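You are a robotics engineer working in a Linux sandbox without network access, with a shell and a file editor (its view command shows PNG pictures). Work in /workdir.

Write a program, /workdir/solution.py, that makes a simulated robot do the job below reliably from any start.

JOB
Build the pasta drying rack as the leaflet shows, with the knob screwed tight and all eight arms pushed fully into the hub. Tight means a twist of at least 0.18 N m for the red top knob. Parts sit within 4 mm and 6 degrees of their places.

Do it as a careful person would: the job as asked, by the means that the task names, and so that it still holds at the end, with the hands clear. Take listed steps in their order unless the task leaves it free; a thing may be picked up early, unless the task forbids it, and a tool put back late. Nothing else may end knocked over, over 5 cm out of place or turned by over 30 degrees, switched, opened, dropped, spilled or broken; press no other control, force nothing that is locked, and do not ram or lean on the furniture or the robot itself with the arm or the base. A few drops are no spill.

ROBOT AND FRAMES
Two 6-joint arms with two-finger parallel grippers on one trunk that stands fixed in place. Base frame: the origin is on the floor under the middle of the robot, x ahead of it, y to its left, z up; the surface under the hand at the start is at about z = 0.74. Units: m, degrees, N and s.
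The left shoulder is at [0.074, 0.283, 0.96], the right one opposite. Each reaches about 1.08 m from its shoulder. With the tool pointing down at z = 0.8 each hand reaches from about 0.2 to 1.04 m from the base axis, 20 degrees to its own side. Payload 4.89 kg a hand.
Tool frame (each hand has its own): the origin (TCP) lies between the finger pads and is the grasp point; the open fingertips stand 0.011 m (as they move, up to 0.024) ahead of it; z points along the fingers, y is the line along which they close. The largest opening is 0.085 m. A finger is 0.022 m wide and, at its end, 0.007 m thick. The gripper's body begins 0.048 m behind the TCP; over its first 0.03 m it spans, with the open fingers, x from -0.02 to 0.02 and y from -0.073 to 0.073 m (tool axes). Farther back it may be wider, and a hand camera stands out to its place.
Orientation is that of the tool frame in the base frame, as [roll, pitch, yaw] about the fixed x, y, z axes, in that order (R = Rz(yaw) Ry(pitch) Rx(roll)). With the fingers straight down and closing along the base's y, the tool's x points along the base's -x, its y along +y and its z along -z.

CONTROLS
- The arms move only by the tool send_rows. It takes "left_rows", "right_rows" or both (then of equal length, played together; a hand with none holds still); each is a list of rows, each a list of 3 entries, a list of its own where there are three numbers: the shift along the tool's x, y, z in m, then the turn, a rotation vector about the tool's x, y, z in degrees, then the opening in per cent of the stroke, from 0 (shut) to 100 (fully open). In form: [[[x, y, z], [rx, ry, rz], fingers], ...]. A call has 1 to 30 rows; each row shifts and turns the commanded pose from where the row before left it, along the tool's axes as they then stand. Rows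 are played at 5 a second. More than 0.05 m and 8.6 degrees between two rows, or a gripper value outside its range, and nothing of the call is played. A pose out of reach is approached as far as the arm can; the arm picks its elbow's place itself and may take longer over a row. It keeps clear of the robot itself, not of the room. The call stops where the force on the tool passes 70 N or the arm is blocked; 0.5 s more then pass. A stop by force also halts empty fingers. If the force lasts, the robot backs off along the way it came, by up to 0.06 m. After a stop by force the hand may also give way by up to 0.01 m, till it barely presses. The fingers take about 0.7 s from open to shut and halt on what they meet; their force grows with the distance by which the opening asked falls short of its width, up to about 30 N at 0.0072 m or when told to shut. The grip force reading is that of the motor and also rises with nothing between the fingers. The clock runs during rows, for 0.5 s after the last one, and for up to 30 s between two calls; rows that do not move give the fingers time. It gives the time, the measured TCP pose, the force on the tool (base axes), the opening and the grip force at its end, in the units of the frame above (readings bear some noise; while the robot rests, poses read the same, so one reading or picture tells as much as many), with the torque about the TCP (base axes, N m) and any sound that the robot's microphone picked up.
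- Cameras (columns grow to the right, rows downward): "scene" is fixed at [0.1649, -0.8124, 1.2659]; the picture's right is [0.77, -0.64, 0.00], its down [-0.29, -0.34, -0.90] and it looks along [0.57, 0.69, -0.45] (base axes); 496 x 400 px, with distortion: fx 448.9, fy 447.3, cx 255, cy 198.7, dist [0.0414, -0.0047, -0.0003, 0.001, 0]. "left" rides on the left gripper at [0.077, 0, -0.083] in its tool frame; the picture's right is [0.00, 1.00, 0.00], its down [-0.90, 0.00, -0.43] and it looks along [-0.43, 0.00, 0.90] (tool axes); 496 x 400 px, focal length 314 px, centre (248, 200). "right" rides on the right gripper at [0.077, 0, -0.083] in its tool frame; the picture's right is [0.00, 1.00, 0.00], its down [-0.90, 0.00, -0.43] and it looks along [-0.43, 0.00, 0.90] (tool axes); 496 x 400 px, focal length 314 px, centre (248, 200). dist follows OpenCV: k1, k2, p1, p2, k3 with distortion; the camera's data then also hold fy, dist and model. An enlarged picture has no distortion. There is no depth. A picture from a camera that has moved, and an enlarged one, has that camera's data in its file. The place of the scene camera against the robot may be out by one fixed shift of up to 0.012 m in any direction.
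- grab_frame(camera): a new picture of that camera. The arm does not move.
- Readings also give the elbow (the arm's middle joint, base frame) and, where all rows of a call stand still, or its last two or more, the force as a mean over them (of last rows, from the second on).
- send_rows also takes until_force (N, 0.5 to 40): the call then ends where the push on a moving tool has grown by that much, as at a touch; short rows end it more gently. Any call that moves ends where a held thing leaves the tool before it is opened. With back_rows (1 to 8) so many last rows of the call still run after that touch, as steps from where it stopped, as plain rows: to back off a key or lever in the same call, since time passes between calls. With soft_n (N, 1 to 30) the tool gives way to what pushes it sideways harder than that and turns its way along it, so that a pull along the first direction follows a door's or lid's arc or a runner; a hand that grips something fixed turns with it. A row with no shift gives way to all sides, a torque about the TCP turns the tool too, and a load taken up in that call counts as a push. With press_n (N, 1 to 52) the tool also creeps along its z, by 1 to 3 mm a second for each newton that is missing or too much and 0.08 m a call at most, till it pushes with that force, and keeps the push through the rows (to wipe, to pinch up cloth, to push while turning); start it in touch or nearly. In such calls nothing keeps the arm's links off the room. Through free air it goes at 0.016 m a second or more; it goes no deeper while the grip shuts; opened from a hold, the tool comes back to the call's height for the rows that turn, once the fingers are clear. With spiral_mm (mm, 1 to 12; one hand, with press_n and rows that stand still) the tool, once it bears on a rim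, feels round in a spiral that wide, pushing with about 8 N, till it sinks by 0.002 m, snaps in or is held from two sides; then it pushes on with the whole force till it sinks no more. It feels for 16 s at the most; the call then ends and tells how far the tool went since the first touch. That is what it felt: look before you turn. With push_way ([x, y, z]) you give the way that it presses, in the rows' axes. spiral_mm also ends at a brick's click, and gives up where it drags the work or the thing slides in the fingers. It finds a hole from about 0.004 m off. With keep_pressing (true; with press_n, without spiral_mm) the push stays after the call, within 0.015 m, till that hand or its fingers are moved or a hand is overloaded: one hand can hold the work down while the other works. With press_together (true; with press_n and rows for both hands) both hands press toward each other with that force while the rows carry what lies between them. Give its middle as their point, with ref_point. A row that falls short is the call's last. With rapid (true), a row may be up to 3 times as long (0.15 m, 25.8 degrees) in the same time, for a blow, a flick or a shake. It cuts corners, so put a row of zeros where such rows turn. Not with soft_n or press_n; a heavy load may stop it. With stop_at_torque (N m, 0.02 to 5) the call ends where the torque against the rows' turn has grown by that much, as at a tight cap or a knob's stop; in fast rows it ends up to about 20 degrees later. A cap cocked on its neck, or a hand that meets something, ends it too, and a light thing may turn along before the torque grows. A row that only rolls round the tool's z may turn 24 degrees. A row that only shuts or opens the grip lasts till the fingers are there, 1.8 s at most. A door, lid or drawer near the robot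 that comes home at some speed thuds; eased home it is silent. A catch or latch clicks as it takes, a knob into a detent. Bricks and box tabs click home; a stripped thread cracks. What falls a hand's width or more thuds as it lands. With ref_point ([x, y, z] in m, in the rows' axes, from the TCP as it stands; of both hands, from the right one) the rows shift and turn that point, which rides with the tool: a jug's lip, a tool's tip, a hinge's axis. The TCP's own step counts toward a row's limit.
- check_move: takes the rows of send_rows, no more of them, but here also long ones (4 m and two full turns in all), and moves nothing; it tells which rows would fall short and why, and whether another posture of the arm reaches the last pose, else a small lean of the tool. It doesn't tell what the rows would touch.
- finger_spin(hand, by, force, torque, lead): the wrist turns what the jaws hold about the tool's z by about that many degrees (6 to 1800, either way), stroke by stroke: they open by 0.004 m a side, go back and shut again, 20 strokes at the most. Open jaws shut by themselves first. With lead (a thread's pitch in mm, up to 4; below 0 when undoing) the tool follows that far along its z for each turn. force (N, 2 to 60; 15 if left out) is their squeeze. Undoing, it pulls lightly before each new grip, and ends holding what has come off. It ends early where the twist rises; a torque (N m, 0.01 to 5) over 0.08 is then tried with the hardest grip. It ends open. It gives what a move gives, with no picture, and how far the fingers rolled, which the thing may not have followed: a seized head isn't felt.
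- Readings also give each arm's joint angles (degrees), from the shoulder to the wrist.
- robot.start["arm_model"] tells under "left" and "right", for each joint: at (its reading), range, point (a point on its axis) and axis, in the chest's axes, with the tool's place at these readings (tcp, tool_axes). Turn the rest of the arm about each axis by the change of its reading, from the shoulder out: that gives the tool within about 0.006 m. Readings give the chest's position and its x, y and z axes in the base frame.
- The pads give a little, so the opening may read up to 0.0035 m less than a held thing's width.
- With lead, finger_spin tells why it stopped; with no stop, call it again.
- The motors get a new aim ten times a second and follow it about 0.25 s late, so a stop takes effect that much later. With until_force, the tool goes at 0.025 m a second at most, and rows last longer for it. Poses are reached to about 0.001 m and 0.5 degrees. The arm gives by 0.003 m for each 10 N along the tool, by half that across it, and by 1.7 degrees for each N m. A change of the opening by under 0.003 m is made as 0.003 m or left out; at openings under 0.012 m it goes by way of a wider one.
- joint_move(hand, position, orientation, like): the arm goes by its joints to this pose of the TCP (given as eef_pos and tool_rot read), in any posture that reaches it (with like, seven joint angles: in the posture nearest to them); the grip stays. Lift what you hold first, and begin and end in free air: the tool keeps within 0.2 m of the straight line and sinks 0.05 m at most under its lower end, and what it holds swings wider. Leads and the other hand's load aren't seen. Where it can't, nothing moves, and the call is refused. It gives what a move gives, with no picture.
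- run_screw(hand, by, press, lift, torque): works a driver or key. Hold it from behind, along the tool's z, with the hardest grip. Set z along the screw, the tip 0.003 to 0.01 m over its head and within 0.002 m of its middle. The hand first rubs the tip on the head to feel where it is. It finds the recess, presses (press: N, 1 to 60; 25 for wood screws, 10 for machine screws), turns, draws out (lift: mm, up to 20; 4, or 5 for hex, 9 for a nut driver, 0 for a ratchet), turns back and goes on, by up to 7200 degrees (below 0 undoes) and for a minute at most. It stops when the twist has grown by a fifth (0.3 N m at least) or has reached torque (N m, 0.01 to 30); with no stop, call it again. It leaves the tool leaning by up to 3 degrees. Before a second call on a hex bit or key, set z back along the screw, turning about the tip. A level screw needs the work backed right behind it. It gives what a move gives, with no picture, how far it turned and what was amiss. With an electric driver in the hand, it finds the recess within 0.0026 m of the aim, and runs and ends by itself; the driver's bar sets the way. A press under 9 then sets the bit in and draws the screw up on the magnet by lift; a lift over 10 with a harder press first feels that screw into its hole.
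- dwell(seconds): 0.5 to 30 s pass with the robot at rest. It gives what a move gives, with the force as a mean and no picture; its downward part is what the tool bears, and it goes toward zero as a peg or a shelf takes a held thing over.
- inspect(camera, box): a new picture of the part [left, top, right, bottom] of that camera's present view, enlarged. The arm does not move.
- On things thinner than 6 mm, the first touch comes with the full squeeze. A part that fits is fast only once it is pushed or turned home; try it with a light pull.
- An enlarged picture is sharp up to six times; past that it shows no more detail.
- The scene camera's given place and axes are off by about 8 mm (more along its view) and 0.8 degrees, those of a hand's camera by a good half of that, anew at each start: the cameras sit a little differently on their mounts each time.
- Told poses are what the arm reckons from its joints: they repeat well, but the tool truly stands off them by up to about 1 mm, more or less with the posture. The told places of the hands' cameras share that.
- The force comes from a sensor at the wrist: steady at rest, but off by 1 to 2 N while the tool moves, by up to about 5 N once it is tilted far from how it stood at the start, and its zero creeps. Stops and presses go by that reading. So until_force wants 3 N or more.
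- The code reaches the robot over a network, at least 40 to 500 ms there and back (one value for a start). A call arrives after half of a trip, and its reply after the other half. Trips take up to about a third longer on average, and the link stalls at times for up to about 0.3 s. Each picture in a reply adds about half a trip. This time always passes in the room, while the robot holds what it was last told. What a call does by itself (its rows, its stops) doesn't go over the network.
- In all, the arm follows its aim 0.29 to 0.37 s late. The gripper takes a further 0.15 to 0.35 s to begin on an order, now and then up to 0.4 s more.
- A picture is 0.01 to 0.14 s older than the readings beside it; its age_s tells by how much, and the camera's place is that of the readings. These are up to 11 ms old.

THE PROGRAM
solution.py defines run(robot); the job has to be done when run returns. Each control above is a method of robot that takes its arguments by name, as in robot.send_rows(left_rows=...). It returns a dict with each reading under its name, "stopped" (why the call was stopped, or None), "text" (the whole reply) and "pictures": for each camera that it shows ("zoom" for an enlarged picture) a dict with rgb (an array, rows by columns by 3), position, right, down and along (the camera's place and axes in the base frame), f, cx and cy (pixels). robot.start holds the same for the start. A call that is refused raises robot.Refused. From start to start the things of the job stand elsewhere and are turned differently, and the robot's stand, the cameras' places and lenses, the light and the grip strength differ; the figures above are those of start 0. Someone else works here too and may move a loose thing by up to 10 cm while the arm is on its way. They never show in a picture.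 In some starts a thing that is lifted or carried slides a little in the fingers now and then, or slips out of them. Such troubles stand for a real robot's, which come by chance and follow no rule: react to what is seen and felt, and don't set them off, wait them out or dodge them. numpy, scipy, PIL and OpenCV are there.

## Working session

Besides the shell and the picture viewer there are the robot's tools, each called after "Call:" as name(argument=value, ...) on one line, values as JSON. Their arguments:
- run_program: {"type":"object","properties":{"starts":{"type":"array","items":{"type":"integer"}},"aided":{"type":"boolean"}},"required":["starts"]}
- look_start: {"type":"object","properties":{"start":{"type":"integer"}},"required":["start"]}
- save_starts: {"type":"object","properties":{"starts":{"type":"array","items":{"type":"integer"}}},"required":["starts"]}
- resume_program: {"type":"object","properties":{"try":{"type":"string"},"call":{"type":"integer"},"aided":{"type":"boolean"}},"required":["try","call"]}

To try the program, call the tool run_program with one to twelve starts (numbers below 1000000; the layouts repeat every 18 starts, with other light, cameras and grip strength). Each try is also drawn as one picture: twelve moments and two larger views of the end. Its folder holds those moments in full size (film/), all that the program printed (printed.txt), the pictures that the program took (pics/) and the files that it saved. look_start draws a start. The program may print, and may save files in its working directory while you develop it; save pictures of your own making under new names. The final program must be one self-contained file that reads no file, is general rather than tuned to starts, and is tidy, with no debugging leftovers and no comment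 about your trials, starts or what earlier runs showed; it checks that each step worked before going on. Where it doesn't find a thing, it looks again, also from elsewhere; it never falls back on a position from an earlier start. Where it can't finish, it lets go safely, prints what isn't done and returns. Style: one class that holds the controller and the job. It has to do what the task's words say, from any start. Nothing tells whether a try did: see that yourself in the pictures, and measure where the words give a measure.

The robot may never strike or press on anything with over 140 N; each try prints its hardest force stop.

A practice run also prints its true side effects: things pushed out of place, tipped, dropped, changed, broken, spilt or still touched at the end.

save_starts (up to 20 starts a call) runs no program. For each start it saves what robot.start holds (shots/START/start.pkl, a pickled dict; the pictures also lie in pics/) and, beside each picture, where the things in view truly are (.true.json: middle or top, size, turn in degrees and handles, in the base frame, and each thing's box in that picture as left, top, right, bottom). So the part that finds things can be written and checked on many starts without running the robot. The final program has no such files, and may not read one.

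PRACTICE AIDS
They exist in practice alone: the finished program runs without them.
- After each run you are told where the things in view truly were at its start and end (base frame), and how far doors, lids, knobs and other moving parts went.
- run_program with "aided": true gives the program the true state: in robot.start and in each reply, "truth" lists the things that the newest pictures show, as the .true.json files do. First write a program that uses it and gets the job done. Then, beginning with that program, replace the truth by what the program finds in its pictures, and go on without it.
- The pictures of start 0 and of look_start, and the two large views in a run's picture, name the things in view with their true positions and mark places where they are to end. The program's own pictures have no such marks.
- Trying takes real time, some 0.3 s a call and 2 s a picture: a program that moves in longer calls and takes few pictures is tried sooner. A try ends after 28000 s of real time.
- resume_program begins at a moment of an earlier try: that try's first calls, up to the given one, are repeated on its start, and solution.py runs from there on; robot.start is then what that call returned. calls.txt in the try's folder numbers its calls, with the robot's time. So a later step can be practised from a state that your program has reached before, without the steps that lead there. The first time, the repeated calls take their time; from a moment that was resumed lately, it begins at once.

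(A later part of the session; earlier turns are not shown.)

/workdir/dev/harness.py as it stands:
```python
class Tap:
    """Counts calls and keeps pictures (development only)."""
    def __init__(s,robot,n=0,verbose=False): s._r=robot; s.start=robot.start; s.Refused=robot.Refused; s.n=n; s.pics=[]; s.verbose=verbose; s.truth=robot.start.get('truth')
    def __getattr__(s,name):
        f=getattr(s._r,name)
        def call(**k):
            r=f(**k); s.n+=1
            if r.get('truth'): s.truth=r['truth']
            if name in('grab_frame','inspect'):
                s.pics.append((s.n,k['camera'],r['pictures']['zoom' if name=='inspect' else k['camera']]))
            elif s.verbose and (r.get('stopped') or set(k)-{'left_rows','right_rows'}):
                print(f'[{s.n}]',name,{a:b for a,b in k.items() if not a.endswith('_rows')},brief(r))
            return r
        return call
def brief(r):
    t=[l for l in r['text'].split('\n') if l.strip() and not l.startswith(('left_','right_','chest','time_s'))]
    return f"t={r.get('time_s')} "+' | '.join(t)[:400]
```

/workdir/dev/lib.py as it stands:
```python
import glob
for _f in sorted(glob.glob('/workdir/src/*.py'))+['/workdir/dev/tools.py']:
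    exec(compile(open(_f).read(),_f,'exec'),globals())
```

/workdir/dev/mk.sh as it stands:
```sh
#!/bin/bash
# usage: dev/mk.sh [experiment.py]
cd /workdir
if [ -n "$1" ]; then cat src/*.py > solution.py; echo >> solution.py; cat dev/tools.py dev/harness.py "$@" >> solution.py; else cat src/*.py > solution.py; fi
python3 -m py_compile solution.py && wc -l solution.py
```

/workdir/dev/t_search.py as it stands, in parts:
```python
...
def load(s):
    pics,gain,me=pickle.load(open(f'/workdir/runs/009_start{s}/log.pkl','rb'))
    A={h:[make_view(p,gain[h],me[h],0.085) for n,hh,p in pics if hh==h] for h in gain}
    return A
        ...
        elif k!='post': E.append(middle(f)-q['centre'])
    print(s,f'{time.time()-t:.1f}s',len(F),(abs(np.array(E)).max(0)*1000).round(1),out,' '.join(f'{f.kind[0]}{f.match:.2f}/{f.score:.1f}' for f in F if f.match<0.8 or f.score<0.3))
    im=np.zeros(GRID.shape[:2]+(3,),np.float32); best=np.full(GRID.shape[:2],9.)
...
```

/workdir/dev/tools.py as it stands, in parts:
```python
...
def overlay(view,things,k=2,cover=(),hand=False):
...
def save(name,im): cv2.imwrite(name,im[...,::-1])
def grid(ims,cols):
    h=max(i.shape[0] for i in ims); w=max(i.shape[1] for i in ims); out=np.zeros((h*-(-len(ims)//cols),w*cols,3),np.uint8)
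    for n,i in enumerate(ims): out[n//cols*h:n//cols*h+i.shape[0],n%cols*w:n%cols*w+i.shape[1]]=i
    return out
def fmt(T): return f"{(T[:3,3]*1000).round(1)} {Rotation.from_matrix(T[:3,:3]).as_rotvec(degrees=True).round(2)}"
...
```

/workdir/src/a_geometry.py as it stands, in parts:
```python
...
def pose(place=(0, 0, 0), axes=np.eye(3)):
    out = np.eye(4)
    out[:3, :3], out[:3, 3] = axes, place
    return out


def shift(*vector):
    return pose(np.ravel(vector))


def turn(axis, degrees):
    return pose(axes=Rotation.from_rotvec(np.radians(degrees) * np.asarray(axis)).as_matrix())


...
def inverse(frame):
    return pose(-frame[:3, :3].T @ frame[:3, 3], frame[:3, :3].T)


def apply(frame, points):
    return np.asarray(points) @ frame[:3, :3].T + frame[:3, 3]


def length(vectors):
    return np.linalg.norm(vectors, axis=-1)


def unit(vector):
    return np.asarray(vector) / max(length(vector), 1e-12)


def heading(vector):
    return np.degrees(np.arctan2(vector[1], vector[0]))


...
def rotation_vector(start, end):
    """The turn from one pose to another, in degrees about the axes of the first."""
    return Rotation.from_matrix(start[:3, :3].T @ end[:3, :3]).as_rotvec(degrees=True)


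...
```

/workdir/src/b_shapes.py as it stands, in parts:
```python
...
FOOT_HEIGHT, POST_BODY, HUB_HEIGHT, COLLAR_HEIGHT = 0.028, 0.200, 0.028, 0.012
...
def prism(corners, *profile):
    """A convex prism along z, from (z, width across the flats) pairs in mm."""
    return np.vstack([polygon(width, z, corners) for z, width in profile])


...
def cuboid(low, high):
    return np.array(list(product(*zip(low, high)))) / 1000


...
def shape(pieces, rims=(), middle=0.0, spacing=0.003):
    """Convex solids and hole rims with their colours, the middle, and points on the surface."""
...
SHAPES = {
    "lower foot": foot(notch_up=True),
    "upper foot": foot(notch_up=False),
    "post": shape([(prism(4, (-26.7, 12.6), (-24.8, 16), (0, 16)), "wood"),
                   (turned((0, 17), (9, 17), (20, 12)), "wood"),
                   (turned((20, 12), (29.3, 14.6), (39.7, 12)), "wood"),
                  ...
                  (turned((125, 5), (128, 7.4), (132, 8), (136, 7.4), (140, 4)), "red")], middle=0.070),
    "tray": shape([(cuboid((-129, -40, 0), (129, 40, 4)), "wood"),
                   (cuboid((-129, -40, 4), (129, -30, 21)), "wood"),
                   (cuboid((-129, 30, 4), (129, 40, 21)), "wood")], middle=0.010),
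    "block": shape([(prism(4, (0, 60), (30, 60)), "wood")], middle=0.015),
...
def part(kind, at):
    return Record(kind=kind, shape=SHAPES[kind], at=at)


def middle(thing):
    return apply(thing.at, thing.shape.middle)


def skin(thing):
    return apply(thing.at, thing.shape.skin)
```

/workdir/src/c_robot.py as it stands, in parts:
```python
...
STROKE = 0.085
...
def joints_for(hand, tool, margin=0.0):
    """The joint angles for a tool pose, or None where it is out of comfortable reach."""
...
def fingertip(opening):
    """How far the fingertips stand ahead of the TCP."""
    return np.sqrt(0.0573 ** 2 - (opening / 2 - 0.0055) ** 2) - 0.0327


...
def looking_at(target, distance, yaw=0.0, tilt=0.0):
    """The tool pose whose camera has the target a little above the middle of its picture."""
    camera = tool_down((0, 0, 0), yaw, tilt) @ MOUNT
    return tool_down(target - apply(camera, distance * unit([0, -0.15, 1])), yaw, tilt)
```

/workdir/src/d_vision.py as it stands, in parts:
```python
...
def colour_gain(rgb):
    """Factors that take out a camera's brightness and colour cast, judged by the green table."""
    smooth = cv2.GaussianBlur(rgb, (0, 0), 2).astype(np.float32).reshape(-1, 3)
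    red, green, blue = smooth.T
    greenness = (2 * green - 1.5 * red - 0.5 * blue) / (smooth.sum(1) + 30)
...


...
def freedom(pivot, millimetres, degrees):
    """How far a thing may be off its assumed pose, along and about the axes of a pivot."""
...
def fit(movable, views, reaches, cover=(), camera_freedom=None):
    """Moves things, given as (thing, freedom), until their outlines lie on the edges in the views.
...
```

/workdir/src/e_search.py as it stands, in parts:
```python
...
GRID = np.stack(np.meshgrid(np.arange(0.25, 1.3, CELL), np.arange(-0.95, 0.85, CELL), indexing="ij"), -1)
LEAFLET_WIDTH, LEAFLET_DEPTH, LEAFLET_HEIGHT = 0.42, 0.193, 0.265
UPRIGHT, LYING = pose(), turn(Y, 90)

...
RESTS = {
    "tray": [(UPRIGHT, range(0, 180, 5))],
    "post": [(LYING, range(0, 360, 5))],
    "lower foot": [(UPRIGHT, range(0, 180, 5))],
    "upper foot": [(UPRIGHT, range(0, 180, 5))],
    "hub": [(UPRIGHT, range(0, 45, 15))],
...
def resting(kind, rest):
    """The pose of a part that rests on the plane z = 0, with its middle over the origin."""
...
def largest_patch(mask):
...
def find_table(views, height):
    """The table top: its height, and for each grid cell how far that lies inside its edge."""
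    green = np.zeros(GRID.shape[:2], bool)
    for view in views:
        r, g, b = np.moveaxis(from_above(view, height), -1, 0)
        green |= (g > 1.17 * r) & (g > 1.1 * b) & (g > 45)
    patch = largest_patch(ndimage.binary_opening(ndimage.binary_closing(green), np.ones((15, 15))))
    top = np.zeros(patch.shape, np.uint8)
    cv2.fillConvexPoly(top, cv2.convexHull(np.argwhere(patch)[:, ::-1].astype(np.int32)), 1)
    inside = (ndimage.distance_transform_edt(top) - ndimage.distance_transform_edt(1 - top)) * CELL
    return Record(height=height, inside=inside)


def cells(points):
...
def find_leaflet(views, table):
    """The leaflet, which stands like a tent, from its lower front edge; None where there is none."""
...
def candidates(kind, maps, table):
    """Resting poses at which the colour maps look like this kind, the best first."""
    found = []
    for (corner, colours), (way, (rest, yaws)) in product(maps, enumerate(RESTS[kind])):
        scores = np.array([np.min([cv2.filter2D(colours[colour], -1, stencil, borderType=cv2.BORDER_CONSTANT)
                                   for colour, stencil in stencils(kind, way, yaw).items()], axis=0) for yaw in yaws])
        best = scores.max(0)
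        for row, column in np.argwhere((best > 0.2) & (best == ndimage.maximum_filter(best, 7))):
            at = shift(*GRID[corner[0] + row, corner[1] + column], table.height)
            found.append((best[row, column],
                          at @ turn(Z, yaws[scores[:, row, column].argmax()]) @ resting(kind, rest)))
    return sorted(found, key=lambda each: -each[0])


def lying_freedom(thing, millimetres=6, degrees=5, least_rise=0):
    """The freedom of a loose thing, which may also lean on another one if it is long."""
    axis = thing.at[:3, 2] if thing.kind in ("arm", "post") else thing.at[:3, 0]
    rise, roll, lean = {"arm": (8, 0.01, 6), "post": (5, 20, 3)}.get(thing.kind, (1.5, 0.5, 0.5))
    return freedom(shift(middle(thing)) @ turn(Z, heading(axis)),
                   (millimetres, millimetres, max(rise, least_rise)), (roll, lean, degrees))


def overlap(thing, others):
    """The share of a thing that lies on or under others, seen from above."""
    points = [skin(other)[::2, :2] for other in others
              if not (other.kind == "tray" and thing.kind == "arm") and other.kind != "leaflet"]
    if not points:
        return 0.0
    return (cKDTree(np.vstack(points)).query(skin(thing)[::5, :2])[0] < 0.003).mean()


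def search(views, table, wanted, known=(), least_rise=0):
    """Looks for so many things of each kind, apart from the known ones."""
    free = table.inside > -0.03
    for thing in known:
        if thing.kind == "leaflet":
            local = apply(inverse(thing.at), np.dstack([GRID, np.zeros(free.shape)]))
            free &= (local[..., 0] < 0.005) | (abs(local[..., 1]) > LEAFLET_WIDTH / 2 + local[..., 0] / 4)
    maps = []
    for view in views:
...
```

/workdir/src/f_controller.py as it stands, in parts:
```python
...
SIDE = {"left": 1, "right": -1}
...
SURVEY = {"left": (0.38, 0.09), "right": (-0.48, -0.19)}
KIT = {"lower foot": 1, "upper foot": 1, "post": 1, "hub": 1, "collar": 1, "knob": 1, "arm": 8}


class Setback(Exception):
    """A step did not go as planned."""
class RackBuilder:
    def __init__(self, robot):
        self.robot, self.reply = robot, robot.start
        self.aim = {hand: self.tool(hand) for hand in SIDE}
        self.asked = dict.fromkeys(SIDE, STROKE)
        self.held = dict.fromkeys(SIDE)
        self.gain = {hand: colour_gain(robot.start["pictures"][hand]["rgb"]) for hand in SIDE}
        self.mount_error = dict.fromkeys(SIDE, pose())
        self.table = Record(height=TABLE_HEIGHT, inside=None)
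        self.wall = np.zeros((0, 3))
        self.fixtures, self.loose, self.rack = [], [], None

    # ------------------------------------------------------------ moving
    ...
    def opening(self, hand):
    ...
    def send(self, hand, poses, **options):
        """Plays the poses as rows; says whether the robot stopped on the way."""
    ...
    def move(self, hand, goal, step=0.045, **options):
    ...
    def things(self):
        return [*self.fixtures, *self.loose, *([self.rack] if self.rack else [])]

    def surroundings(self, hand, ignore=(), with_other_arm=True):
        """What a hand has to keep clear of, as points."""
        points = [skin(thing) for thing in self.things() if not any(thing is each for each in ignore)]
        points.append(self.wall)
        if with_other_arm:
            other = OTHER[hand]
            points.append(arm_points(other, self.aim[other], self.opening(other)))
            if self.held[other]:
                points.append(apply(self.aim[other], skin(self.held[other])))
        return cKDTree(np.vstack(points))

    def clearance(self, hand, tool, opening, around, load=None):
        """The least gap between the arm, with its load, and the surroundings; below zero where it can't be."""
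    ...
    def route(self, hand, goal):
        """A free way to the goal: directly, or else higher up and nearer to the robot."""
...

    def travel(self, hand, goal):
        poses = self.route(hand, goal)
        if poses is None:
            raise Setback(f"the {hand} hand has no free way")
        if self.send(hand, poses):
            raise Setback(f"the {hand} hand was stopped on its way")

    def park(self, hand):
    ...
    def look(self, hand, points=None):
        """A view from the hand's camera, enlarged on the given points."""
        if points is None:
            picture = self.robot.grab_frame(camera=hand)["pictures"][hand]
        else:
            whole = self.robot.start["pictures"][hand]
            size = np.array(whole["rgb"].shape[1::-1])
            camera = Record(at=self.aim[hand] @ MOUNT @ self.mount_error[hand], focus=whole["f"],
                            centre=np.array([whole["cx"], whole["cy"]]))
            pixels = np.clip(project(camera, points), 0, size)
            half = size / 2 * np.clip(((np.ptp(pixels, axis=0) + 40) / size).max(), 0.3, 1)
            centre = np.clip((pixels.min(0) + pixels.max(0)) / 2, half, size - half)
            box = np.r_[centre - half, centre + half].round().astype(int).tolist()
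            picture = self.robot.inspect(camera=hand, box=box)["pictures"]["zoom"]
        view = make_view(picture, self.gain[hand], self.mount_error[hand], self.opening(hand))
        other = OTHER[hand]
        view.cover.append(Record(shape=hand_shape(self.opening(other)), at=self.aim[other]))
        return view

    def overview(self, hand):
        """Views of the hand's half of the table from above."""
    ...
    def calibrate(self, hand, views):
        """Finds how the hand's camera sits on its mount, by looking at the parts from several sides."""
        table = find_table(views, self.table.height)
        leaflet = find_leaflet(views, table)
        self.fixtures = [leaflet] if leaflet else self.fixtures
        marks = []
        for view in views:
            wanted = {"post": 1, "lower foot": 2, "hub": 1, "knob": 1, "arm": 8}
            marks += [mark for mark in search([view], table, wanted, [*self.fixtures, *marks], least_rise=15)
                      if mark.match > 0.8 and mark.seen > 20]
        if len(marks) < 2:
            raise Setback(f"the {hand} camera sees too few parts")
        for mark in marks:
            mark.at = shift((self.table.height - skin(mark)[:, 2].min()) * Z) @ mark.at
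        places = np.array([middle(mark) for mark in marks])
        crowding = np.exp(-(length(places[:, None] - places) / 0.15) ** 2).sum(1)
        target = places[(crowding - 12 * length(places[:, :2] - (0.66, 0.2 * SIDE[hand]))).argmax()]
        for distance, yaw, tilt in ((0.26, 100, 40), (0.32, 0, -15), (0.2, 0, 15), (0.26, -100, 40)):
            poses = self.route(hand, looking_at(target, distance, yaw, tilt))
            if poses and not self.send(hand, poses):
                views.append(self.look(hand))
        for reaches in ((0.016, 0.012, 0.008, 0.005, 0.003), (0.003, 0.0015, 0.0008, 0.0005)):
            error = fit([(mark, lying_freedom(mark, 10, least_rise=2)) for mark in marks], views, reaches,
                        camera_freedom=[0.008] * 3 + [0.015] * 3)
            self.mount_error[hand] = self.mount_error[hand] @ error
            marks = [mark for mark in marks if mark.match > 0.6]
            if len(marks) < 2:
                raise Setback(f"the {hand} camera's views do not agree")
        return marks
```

View /workdir/m.png

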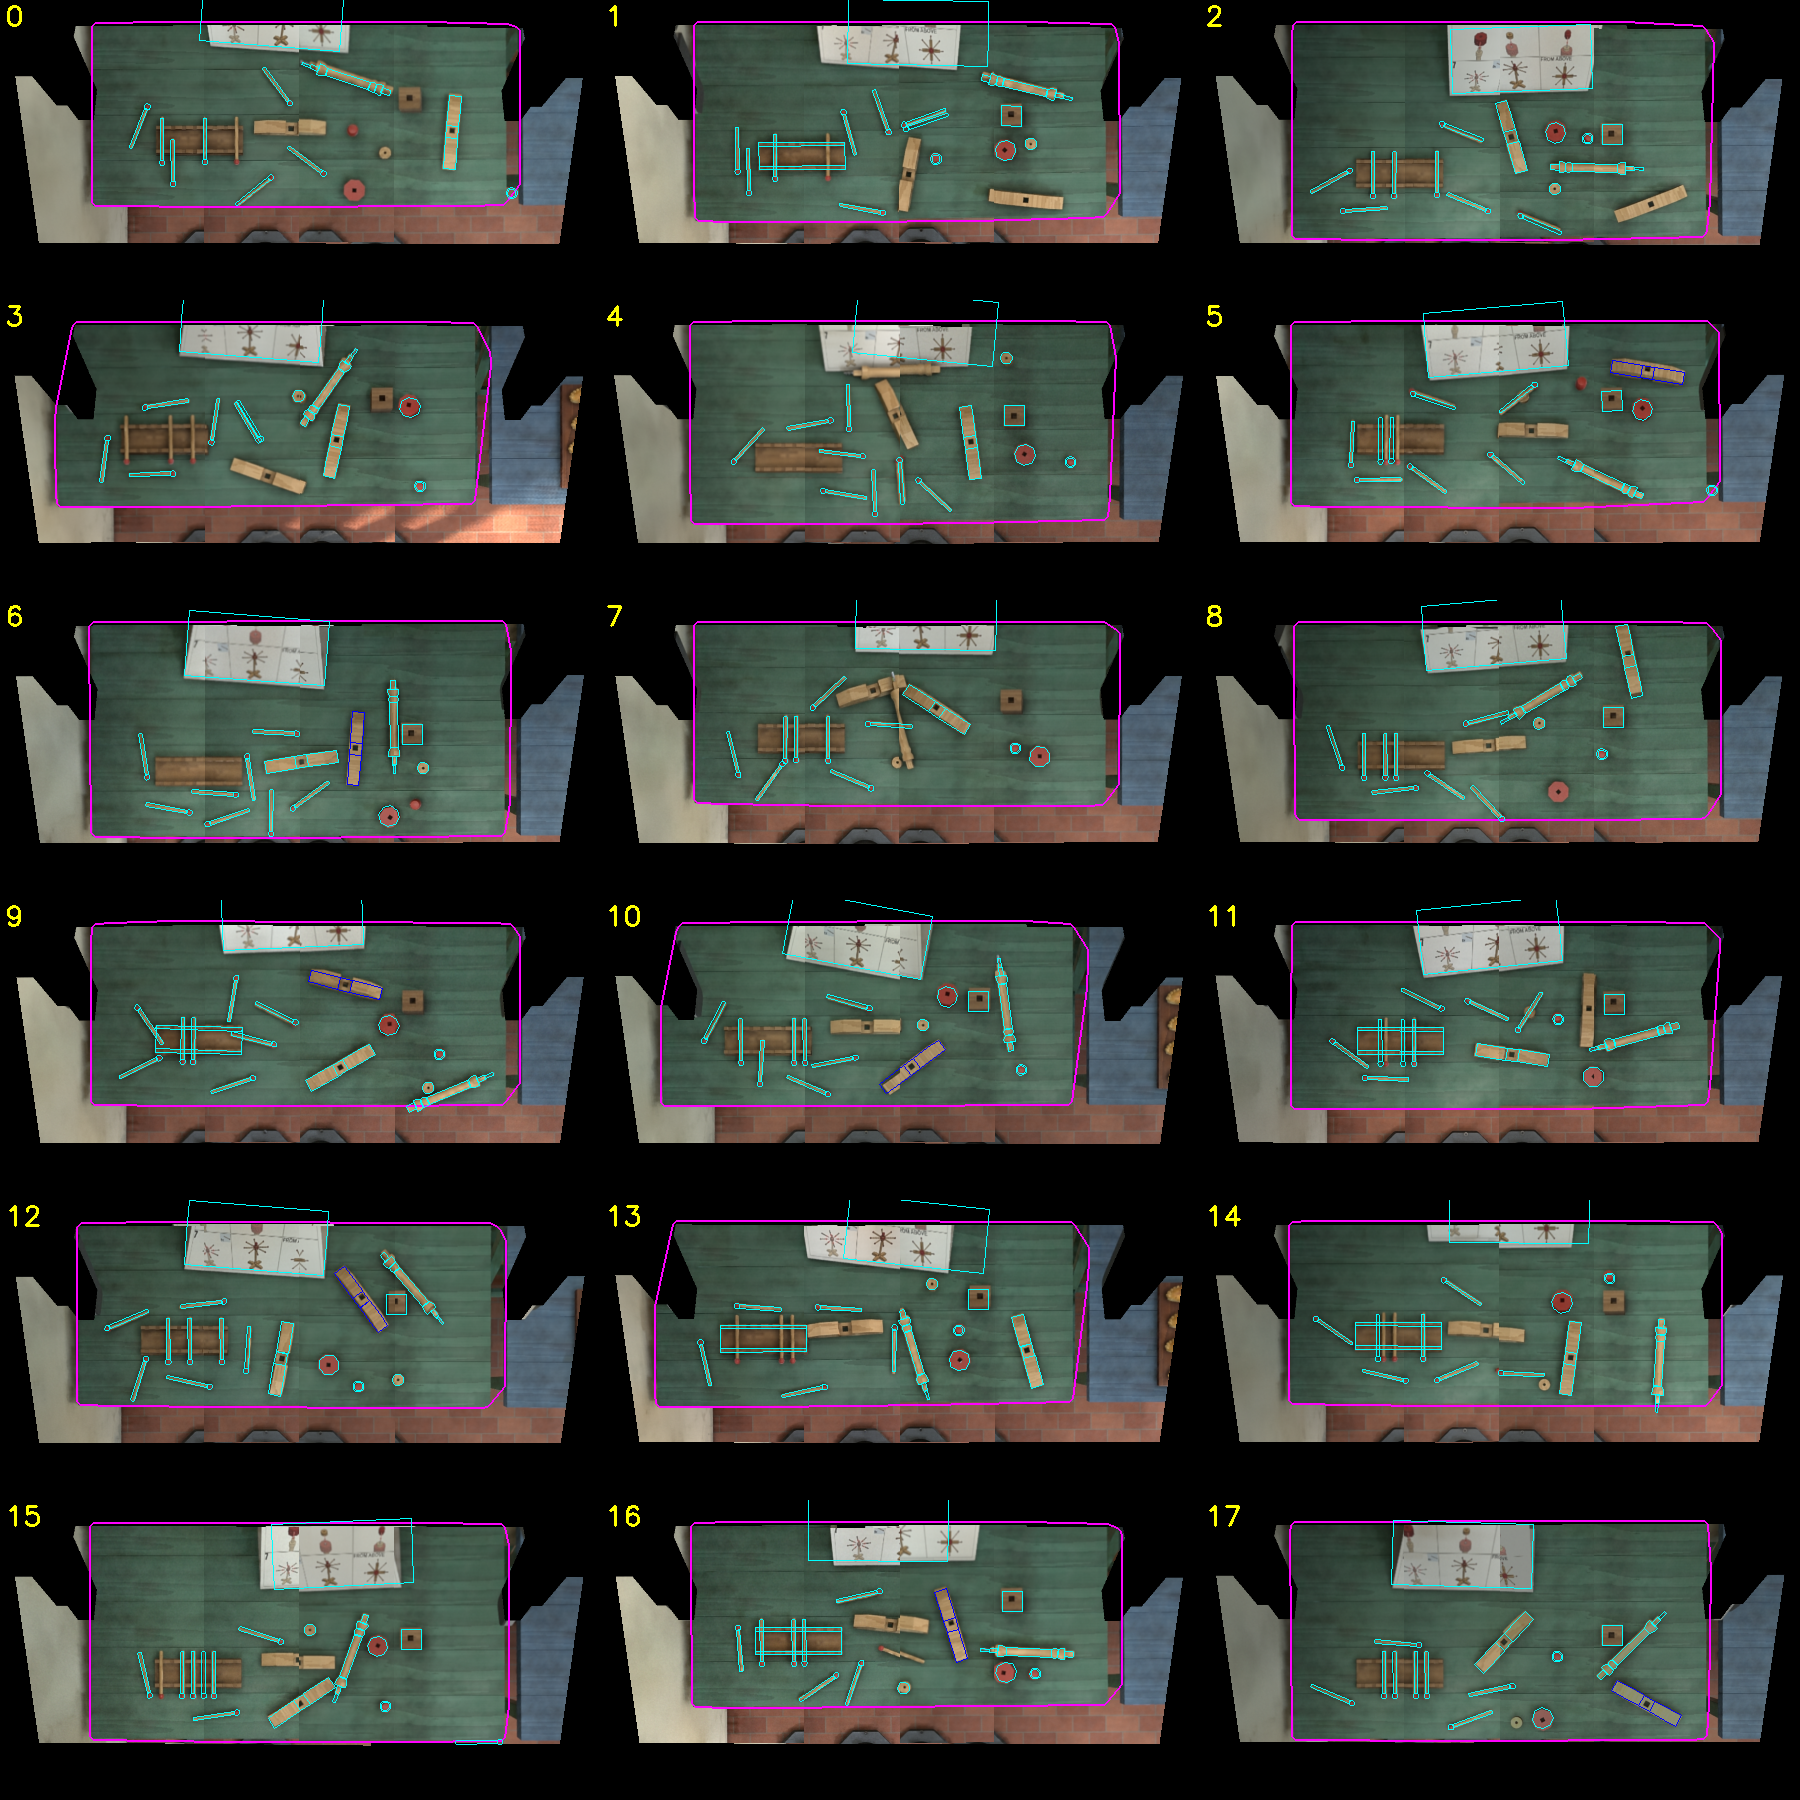

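```bash
cd /workdir && python3 - <<'E'
s=open('src/e_search.py').read()
s=s.replace('''    patch = largest_patch(ndimage.binary_opening(ndimage.binary_closing(green), np.ones((15, 15))))
    top = np.zeros(patch.shape, np.uint8)
''','''    patch = cv2.morphologyEx(ndimage.binary_closing(green).astype(np.uint8), cv2.MORPH_OPEN, np.ones((19, 19)))
    top = np.zeros(patch.shape, np.uint8)
''')
open('src/e_search.py','w').write(s)
E
cat > /tmp/a.py <<'E'
import sys; sys.path.insert(0,'/workdir/dev')
from t_search import *
data=[]
for s in (0,19,27,31):
    A=load(s); V=A['left'][:2]+A['right'][:2]
    table=find_table(V,0.74); F=search(V,table,dict.fromkeys(RESTS,1)|{'arm':8},[find_leaflet(V,table)])
    data.append((A['left']+A['right'],F))
def score(kind,sh):
    r=[]
    for V,F in data:
        for f in F:
            if f.kind==kind:
                t=Record(kind=kind,shape=sh,at=f.at.copy()); t.at[2,3]=0.74
                fit([(t,freedom(t.at,(3,3,0.1),(0.1,0.1,3)))],V,(0.003,0.0015,0.001),[g for g in F if g is not f]); r.append(t.match)
    return np.round(np.mean(r),3)
for w in (58,60,62): print(w,[score('block',shape([(prism(4,(0,w),(h,w)),'wood')],middle=0.015,spacing=0.01)) for h in (24,28,32,36,40)])
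for L,W in ((128,40),(130,40),(132,40),(130,39),(130,41)): print(L,W,[score('tray',shape([(cuboid((-L,-W,0),(L,W,4)),'wood'),(cuboid((-L,-W,4),(L,-W+10,h)),'wood'),(cuboid((-L,W-10,4),(L,W,h)),'wood')],spacing=0.01)) for h in (16,19,22,25)])
E
python3 /tmp/a.py
```

```text
58 [np.float64(0.532), np.float64(0.563), np.float64(0.78), np.float64(0.67), np.float64(0.514)]
60 [np.float64(0.583), np.float64(0.779), np.float64(0.715), np.float64(0.563), np.float64(0.534)]
62 [np.float64(0.567), np.float64(0.679), np.float64(0.474), np.float64(0.435), np.float64(0.409)]
128 40 [np.float64(0.581), np.float64(0.574), np.float64(0.502), np.float64(0.41)]
130 40 [np.float64(0.601), np.float64(0.598), np.float64(0.554), np.float64(0.436)]
132 40 [np.float64(0.575), np.float64(0.551), np.float64(0.514), np.float64(0.398)]
130 39 [np.float64(0.574), np.float64(0.581), np.float64(0.533), np.float64(0.545)]
130 41 [np.float64(0.612), np.float64(0.517), np.float64(0.516), np.float64(0.41)]
```

```bash
cd /workdir && sed -i 's/cuboid((-129, -40, 0), (129, 40, 4))/cuboid((-130, -40, 0), (130, 40, 4))/; s/cuboid((-129, -40, 4), (129, -30, 21))/cuboid((-130, -40, 4), (130, -30, 20))/; s/cuboid((-129, 30, 4), (129, 40, 21))/cuboid((-130, 30, 4), (130, 40, 20))/' src/b_shapes.py && python3 - <<'E'
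s=open('src/e_search.py').read()
a=s.index('    found = []\n    for kind in (kind for')
s=s[:a]+'''    found = []
    for kind in RESTS:
        kinds = [each for each in (FEET if kind in FEET else [kind]) for _ in range(wanted.get(each, 0))]
        if not kinds or kind == FEET[1]:
            continue
        tried, chosen = [], []
        for score, at in candidates(kind, maps, table)[:12 + 6 * len(kinds)]:
            sure = [other for other in tried if other.match > 0.8]
            if overlap(part(kind, at), [*known, *found]) < 0.5 and overlap(part(kind, at), sure) < 0.6:
                tried.append(best_reading(part(kind, at), views, [*known, *found], least_rise))
                tried[-1].score = score
        for thing in sorted(tried, key=lambda each: -each.match - each.score / 2):
            good = thing.match > (0.55 if kind in KIT else 0.35) and thing.seen > 8
            if good and len(chosen) < len(kinds) and overlap(thing, [*known, *found, *chosen]) < 0.5:
                chosen.append(thing)
        if kind in FEET and len(chosen) == len(kinds):
            for thing, own in zip(sorted(chosen, key=lambda each: -each.notch_up), kinds):
                thing.kind, thing.shape = own, SHAPES[own]
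        found += chosen
    return found


'''
s=s.replace('''def search(''','''def best_reading(guess, views, cover, least_rise=0):
    """Fits a loose thing, trying also the poses and kinds that look almost the same."""
    readings = [part(guess.kind, guess.at)]
    fit([(readings[0], lying_freedom(guess, least_rise=least_rise))], views, (0.008, 0.005, 0.003, 0.0015), cover)
    if readings[0].match < 0.3:
        return readings[0]
    rolls = {"hub": (0, 45), "post": (0, 22.5, 45, 67.5)}.get(guess.kind, [0])
    readings = [part(kind, readings[0].at @ turn(Z, roll))
                for kind, roll in product(FEET if guess.kind in FEET else [guess.kind], rolls)]
    for each in readings:
        fit([(each, lying_freedom(each, least_rise=least_rise))], views, (0.002, 0.001, 0.0005), cover)
    best = max(readings, key=lambda each: each.match)
    best.notch_up = readings[0].match - readings[-1].match
    return best


def search(''')
s=s.replace('''UPRIGHT, LYING''','''KIT = {"lower foot": 1, "upper foot": 1, "post": 1, "hub": 1, "collar": 1, "knob": 1, "arm": 8}
FEET = ("lower foot", "upper foot")
UPRIGHT, LYING''',1)
s=s.replace("if kind in FEET and len(chosen) == len(kinds):","if kind in FEET and len(chosen) == len(kinds) == 2:")
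s=s.replace("key=lambda each: -each.notch_up), kinds)","key=lambda each: -each.notch_up), FEET)")
s=s.replace("    if readings[0].match < 0.3:\n        return readings[0]\n","    if readings[0].match < 0.3:\n        return readings[0]\n")
open('src/e_search.py','w').write(s)
s=open('src/f_controller.py').read()
s=s.replace('KIT = {"lower foot": 1, "upper foot": 1, "post": 1, "hub": 1, "collar": 1, "knob": 1, "arm": 8}\n','')
s=s.replace('"lower foot": 2,','"lower foot": 1, "upper foot": 1,')
open('src/f_controller.py','w').write(s)
E
sed -i "s/for f in F if f.match<0.8 or f.score<0.3))/for f in F if (f.match<0.8 or f.score<0.3) and f.kind in KIT),[round(float(f.notch_up),2) for f in F if f.kind in FEET])/" dev/t_search.py; python3 dev/t_search.py 0 19 21 22 23 25 27 29 31 17
```

```text
0 8.5s 16 [1.1 1.1 1.1] []  [-0.18, 0.17]
19 7.6s 16 [2.5 2.3 5.2] []  [-0.12, 0.14]
21 7.8s 16 [1.8 1.  1.6] []  [0.17, -0.17]
22 7.7s 16 [1.6 1.2 5.6] []  [-0.26, 0.15]
23 8.1s 15 [4.6 3.6 9.8] ['MISS upper foot [0.925, -0.496, 0.754]'] a0.75/0.6 [0.21]
25 7.4s 16 [3.8 2.6 2.2] []  [-0.19, 0.21]
27 8.5s 16 [2.8 2.  5. ] []  [-0.19, 0.12]
29 8.3s 16 [1.2 1.3 3.1] [] l0.75/0.9 [-0.23, 0.08]
31 7.4s 16 [1.9 1.1 2.4] []  [-0.14, 0.2]
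17 7.1s 16 [1.5 1.2 5.2] ['leaf [3. 8.] -2/-91.0']  [0.12, -0.06]
```

View /workdir/m.png

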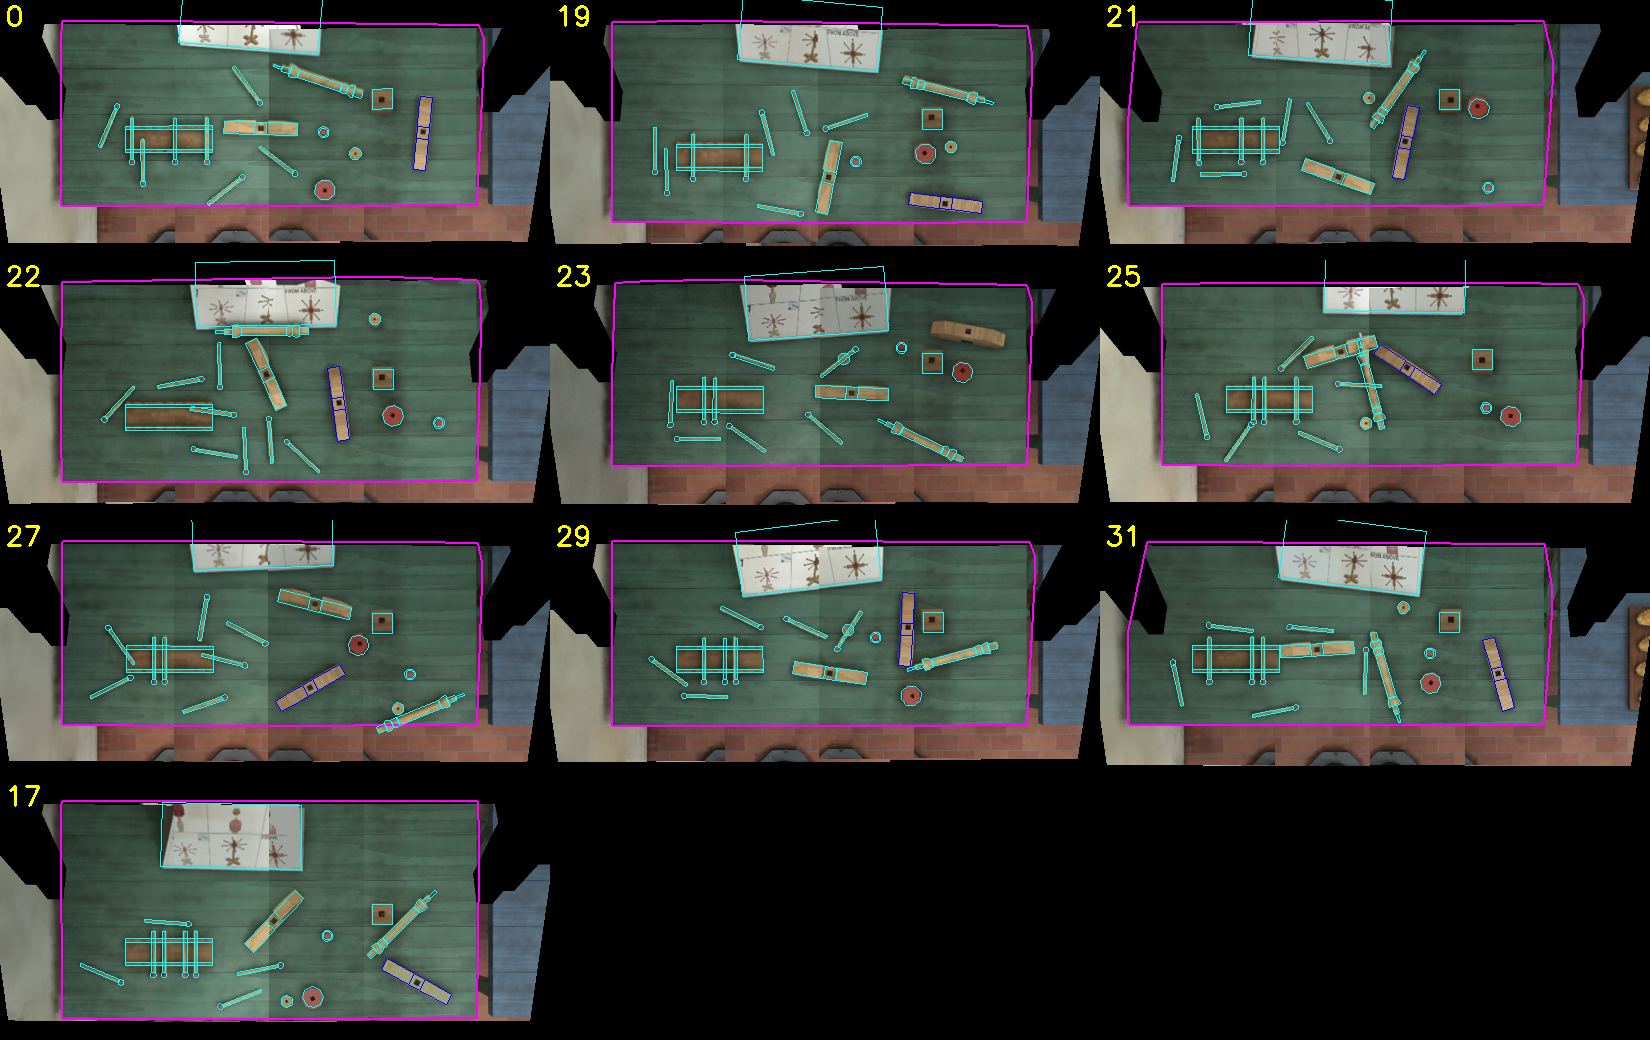

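```bash
cd /workdir && cat > /tmp/a.py <<'E'
import sys; sys.path.insert(0,'/workdir/dev')
from t_search import *
A=load(23); V=A['left'][:2]+A['right'][:2]
table=find_table(V,0.74)
p=part('upper foot',shift(0.925,-0.496,0.74)@turn(Z,80))
b=best_reading(p,V,[]); print(b.kind,b.match,b.seen,fmt(b.at))
save('m2.png',grid([overlay(v,[b],1,hand=True) for v in V[2:]],2))
E
python3 /tmp/a.py
```

```text
upper foot 0.9930555555555556 144 [ 922.7 -495.9  740.2] [-0.    0.05 79.69]
```

View /workdir/m2.png

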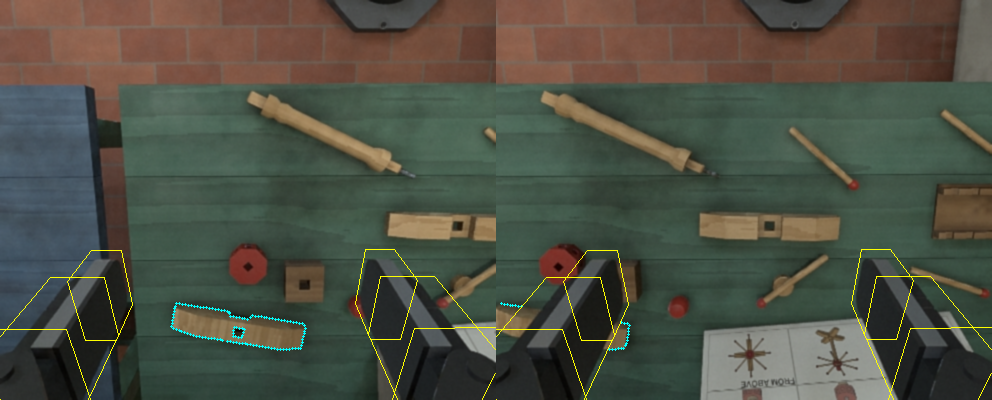

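```bash
cd /workdir && python3 - <<'E'
s=open('src/e_search.py').read()
s=s.replace('''        for score, at in candidates(kind, maps, table)[:12 + 6 * len(kinds)]:
            sure = [other for other in tried if other.match > 0.8]
            if overlap(part(kind, at), [*known, *found]) < 0.5 and overlap(part(kind, at), sure) < 0.6:
''','''        for score, at in candidates(kind, maps, table):
            sure = [other for other in tried if other.match > 0.8]
            if len(tried) >= 10 + 3 * len(kinds) or len(sure) >= len(kinds) and score < 0.5:
                break
            if overlap(part(kind, at), [*known, *found, *sure]) < 0.5:
''')
a=s.index('def overlap('); b=s.index('def best_reading')
s=s[:a]+'''def footprint(things):
    covered = np.zeros(GRID.shape[:2], bool)
    for thing in things:
        covered[cells(skin(thing))] = True
    return cv2.dilate(covered.astype(np.uint8), np.ones((2, 2))) > 0


def overlap(thing, others):
    """The share of a thing that lies on or under others, seen from above; small things may lie in the tray."""
    ignored = ("leaflet", "tray") if thing.kind in ("arm", "knob", "hub") else ("leaflet",)
    return footprint([other for other in others if other.kind not in ignored])[cells(skin(thing))].mean()


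'''+s[b:]
open('src/e_search.py','w').write(s)
s=open('src/f_controller.py').read()
s=s.replace('''        for distance, yaw, tilt in ((0.26, 100, 40), (0.32, 0, -15), (0.2, 0, 15), (0.26, -100, 40)):
            poses = self.route(hand, looking_at(target, distance, yaw, tilt))
            if poses and not self.send(hand, poses):
                views.append(self.look(hand))
''','''        for distance, yaw, tilt in ((0.26, 100, 40), (0.32, 0, -15), (0.2, 0, 15), (0.26, -100, 40)):
            if self.reach(hand, [looking_at(target, distance, yaw, tilt - less) for less in (0, 15, 30)]):
                views.append(self.look(hand))
''')
s=s.replace('''    def travel(self, hand, goal):
        poses = self.route(hand, goal)
        if poses is None:
            raise Setback(f"the {hand} hand has no free way")
        if self.send(hand, poses):
            raise Setback(f"the {hand} hand was stopped on its way")
''','''    def reach(self, hand, goals):
        """Goes to the first of the goals that has a free way; says whether there was one."""
        for goal in goals:
            poses = self.route(hand, goal)
            if poses:
                if self.send(hand, poses):
                    raise Setback(f"the {hand} hand was stopped on its way: {self.reply['stopped']}")
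                return True
        return False

    def travel(self, hand, goal):
        if not self.reach(hand, [goal]):
            raise Setback(f"the {hand} hand has no free way")
''')
s=s.replace('''        self.fixtures, self.loose, self.rack = [], [], None
''','''        self.fixtures, self.loose, self.built = [], [], []
        self.site = None
''')
s=s.replace("return [*self.fixtures, *self.loose, *([self.rack] if self.rack else [])]","return [*self.fixtures, *self.loose, *self.built]")
s=s.replace("[skin(thing) for thing in self.things() if not any(thing is each for each in ignore)]","[skin(thing) for thing in without(self.things(), *ignore)]")
s+='''    def take_stock(self):
        """Calibrates both cameras and finds the table and all that is on it."""
        views, heights = [], []
        for hand in SIDE:
            own = self.overview(hand)
            marks = self.calibrate(hand, own)
            heights += [skin(mark)[:, 2].min() for mark in marks]
            views += own[:len(SURVEY[hand])]
        self.table = find_table(views, np.percentile(heights, 35))
        edge = GRID[self.table.inside > 0][:, 1].max() + 0.015
        self.wall = np.array([(x, edge, z) for x in np.arange(0.1, 1.3, 0.015) for z in np.arange(0.7, 1.5, 0.015)])
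        self.fixtures = [leaflet] if (leaflet := find_leaflet(views, self.table)) else []
        found = search(views, self.table, dict(KIT, tray=1, block=1), self.fixtures)
        self.fixtures += [thing for thing in found if thing.kind not in KIT]
        self.loose = [thing for thing in found if thing.kind in KIT]

    def confirm(self, hand, thing):
        """Measures a loose thing afresh from where the hand is; says whether it is still there."""
        view = self.look(hand, skin(thing))
        seen = best_reading(thing, [view], without(self.things(), thing))
        self.note("confirm", view, seen)
        if seen.match < 0.6 or seen.seen < 20:
            return False
        thing.at = seen.at
        return True

    def note(self, *args):
        pass

    # ------------------------------------------------------------ picking up and putting down

    def free_grips(self, hand, thing, tilts, suits=None, around=None):
        """The grips on a thing that the hand can make without touching anything else, the best first."""
        around = around or self.surroundings(hand, [thing], with_other_arm=False)
        free = []
        for grip in grips(thing, tilts, self.table.height):
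            ends = [joints_for(hand, grip.tool @ shift(-back * Z), 2) for back in (0, LOOK_BACK)]
            if ends[0] is None or ends[1] is None or (suits and not suits(grip)):
                continue
            for spare in (0.024, 0.016, 0.009):
                grip.opening = min(grip.width + spare, STROKE)
                gap = min(self.clearance(hand, grip.tool @ shift(-back * Z), grip.opening, around)
                          for back in (0, 0.03, 0.07, LOOK_BACK))
                if gap > 0.003 or (gap > 0.001 and spare < 0.01):
                    grip.cost += 60 * (0.024 - spare) + 100 * max(0.012 - gap, 0) + abs(ends[0][5]) / 400
                    free.append(grip)
                    break
        return sorted(free, key=lambda grip: grip.cost)

    def pick(self, hand, thing, grip):
        """Looks at a thing from close by, takes it and lifts it."""
        relative = inverse(thing.at) @ grip.tool
        self.asked[hand] = grip.opening
        self.travel(hand, grip.tool @ shift(-LOOK_BACK * Z))
        before = thing.at
        if not self.confirm(hand, thing):
            raise Setback(f"the {thing.kind} is no longer where it was")
        tool = min((each.tool for each in grips(thing, [grip.tilt], self.table.height)),
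                   key=lambda each: length(each[:3, 3] - grip.tool[:3, 3]) + length(rotation_vector(each, grip.tool)) / 500)
        self.move(hand, tool @ shift(-0.04 * Z))
        if self.move(hand, tool, until_force=6) and length(self.aim[hand][:3, 3] - tool[:3, 3]) > 0.004:
            self.move(hand, tool @ shift(-LOOK_BACK * Z))
            raise Setback(f"the fingers met something beside the {thing.kind}")
        self.grip(hand, 0)
        self.loose = without(self.loose, thing)
        self.held[hand] = Record(kind=thing.kind, shape=thing.shape, at=inverse(tool) @ thing.at, width=grip.width)
        self.move(hand, shift(0.05 * Z) @ self.aim[hand], step=0.02)
        self.check_hold(hand)

    def check_hold(self, hand):
        held = self.held[hand]
        if not -0.005 < self.opening(hand) - held.width < 0.004:
            raise Setback(f"the {held.kind} is not in the fingers as it should be")

    def let_go(self, hand, spare=0.014, back=0.06):
        """Opens the fingers and draws them back; gives the thing that they held."""
        held, self.held[hand] = self.held[hand], None
        thing = part(held.kind, self.aim[hand] @ held.at)
        self.grip(hand, held.width + spare)
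        self.move(hand, self.aim[hand] @ shift(-back * Z))
        return thing

    def put_down(self, hand, at):
        tool = at @ inverse(self.held[hand].at)
        self.travel(hand, shift(0.05 * Z) @ tool)
        self.check_hold(hand)
        self.move(hand, shift(0.015 * Z) @ tool)
        self.move(hand, shift(-0.0005 * Z) @ tool, until_force=4)
        self.loose.append(self.let_go(hand))
        return self.loose[-1]

'''
open('src/f_controller.py','w').write(s)
s=open('src/b_shapes.py').read()
s+='''def without(things, *left_out):
    return [thing for thing in things if not any(thing is each for each in left_out)]


'''
open('src/b_shapes.py','w').write(s)
E
cat > src/e_take.py <<'E'
# ---------------------------------------------------------------- ways to take a part

LOOK_BACK = 0.11

# Where a lying round part can be taken: (place along its axis, width, cost).
STATIONS = {
    "post": [(z / 1000, 0.024, abs(z - 110) / 100) for z in (60, 85, 110, 135, 158)],
    "arm": [(z / 1000, 0.010, abs(z - 80) / 40) for z in (35, 50, 65, 73, 80, 90, 100)],
    "knob": [(0.015, 0.032, 0)],
}


def pinches(thing):
    """The places where the fingers can close on a thing: (point, direction, width, cost)."""
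    axes = thing.at[:3, :3]
    standing = abs(axes[2, 2]) > 0.7
    if thing.kind in FEET:
        closing, width = (axes[:, 1], 0.036) if standing else (axes[:, 2], 0.028)
        return [(apply(thing.at, (x / 1000, 0, 0.014)), closing, width, abs(abs(x) - 36) / 40)
                for x in (-75, -55, -36, 36, 55, 75)]
    if standing:
        width, step = {"hub": (0.058, 45), "collar": (0.034, 15), "knob": (0.032, 15)}.get(thing.kind, (0.024, 15))
        return [(middle(thing), axes @ turn(Z, yaw)[:3, 0], width, 0) for yaw in range(0, 180, step)]
    if thing.kind in STATIONS:
        return [(apply(thing.at, z * Z), unit(np.cross(Z, axes[:, 2])), width, cost)
                for z, width, cost in STATIONS[thing.kind]]
    return [(middle(thing), axes[:, 2], {"hub": HUB_HEIGHT, "collar": COLLAR_HEIGHT}[thing.kind], 0)]


def grips(thing, tilts, table_height):
    """Tool poses for taking a thing from above, tilted about the fingers' line of closing."""
    deepest = {"arm": 0.008, "post": 0.014, "collar": 0.0035, "knob": 0.009, "hub": 0.005}.get(thing.kind, 0.007)
    found = []
    for (point, closing, width, cost), side, tilt in product(pinches(thing), (1, -1), tilts):
        up = Z
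        if thing.kind in ("arm", "post"):
            up = np.cross(thing.at[:3, 2], closing)
            up = up * np.sign(up[2])
        y = side * unit(closing - (closing @ up) * up)
        depth = min(deepest, point[2] - table_height - 0.0012)
        lean = np.radians(tilt)
        corner = np.array([-0.011 * np.clip(tilt / 15, -1, 1), 0, fingertip(width)])
        turned_down = pose(point - depth * up, np.c_[np.cross(y, up), y, up]) @ turn(Y, 180 + tilt)
        spare = (0.011 - abs(corner[0])) * abs(np.sin(lean))
        found.append(Record(tool=shift(spare * up) @ turned_down @ shift(-corner), width=width, tilt=tilt,
                            point=point, cost=cost + abs(tilt) / 40))
    return found


E
cat >> dev/harness.py <<'E'
class Dev(RackBuilder):
    shots=0
    def note(s,name,view,*things):
        s.shots+=1
        print(f'  [{s.robot.n}] {name}',' '.join(f'{t.kind}:{t.match:.2f}/{t.seen}' for t in things if hasattr(t,'match')))
        save(f'v{s.robot.n:03d}_{name}.jpg',overlay(view,things,2,cover=[t for t in s.things() if not any(length(middle(t)-middle(u))<0.01 for u in things)]))
    def checkpoint(s,name):
        d={k:v for k,v in s.__dict__.items() if k not in('robot',)}
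        pickle.dump((s.robot.n,d),open(f'/workdir/ck/{name}.pkl' if False else f'ck_{name}.pkl','wb')); print('CHECKPOINT',name,'call',s.robot.n,'t',s.reply['time_s'])
    @classmethod
    def restore(cls,robot,path):
        n,d=pickle.load(open(path,'rb')); s=cls.__new__(cls); s.__dict__.update(d); s.robot=Tap(robot,n,True); return s
    def one(s,kind): return next(t for t in s.loose if t.kind==kind)
    def state(s,h,tag=''):
        r=s.reply; print(f'  [{s.robot.n}] {tag} {h} pos',(np.array(r[h+'_eef_pos'])*1000).round(1),'aim',(s.aim[h][:3,3]*1000).round(1),'F',r[h+'_wrist_force'],'T',r[h+'_torque'],'open',r[h+'_opening'],r['stopped'] or '')
E
python3 - <<'E'
s=open('/workdir/src/f_controller.py').read()
s=s.replace('''            whole = self.robot.start["pictures"][hand]
''','''            whole = self.lens[hand]
''').replace('''        self.gain = {hand: colour_gain(robot.start["pictures"][hand]["rgb"]) for hand in SIDE}
''','''        self.lens = robot.start["pictures"]
        self.gain = {hand: colour_gain(self.lens[hand]["rgb"]) for hand in SIDE}
''')
open('/workdir/src/f_controller.py','w').write(s)
E
cat > dev/x2.py <<'E'
def run(robot):
    b=Dev(Tap(robot,0,True))
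    b.take_stock(); print('table',b.table.height,[(t.kind,round(float(t.match),2)) for t in b.loose]); b.checkpoint('stock')
    # clear the site by hand for this experiment
    def shiftit(hand,thing,at):
        g=b.free_grips(hand,thing,[0]); print(len(g),fmt(g[0].tool),g[0].opening)
        b.pick(hand,thing,g[0]); b.state(hand,'picked')
        b.put_down(hand,at(b.held[hand])); b.state(hand,'put')
    b.park('right')
    arm=min((t for t in b.loose if t.kind=='arm'),key=lambda t:middle(t)[1])
    shiftit('left',arm,lambda h:shift(0.87,0.25,b.table.height)@turn(Z,-100)@resting('arm',RESTS['arm'][0][0]))
    b.park('left')
    shiftit('right',b.one('hub'),lambda h:shift(0.58,-0.37,b.table.height)@turn(Z,heading((b.aim['right']@h.at)[:3,0])))
    shiftit('right',b.one('knob'),lambda h:shift(0.66,-0.42,b.table.height)@turn(Z,heading((b.aim['right']@h.at)[:3,0])))
    shiftit('right',b.one('lower foot'),lambda h:shift(0.68,-0.14,b.table.height)@turn(Z,heading((b.aim['right']@h.at)[:3,0])))
    b.checkpoint('site')
E
dev/mk.sh dev/x2.py
```

```text
1120 solution.py
```

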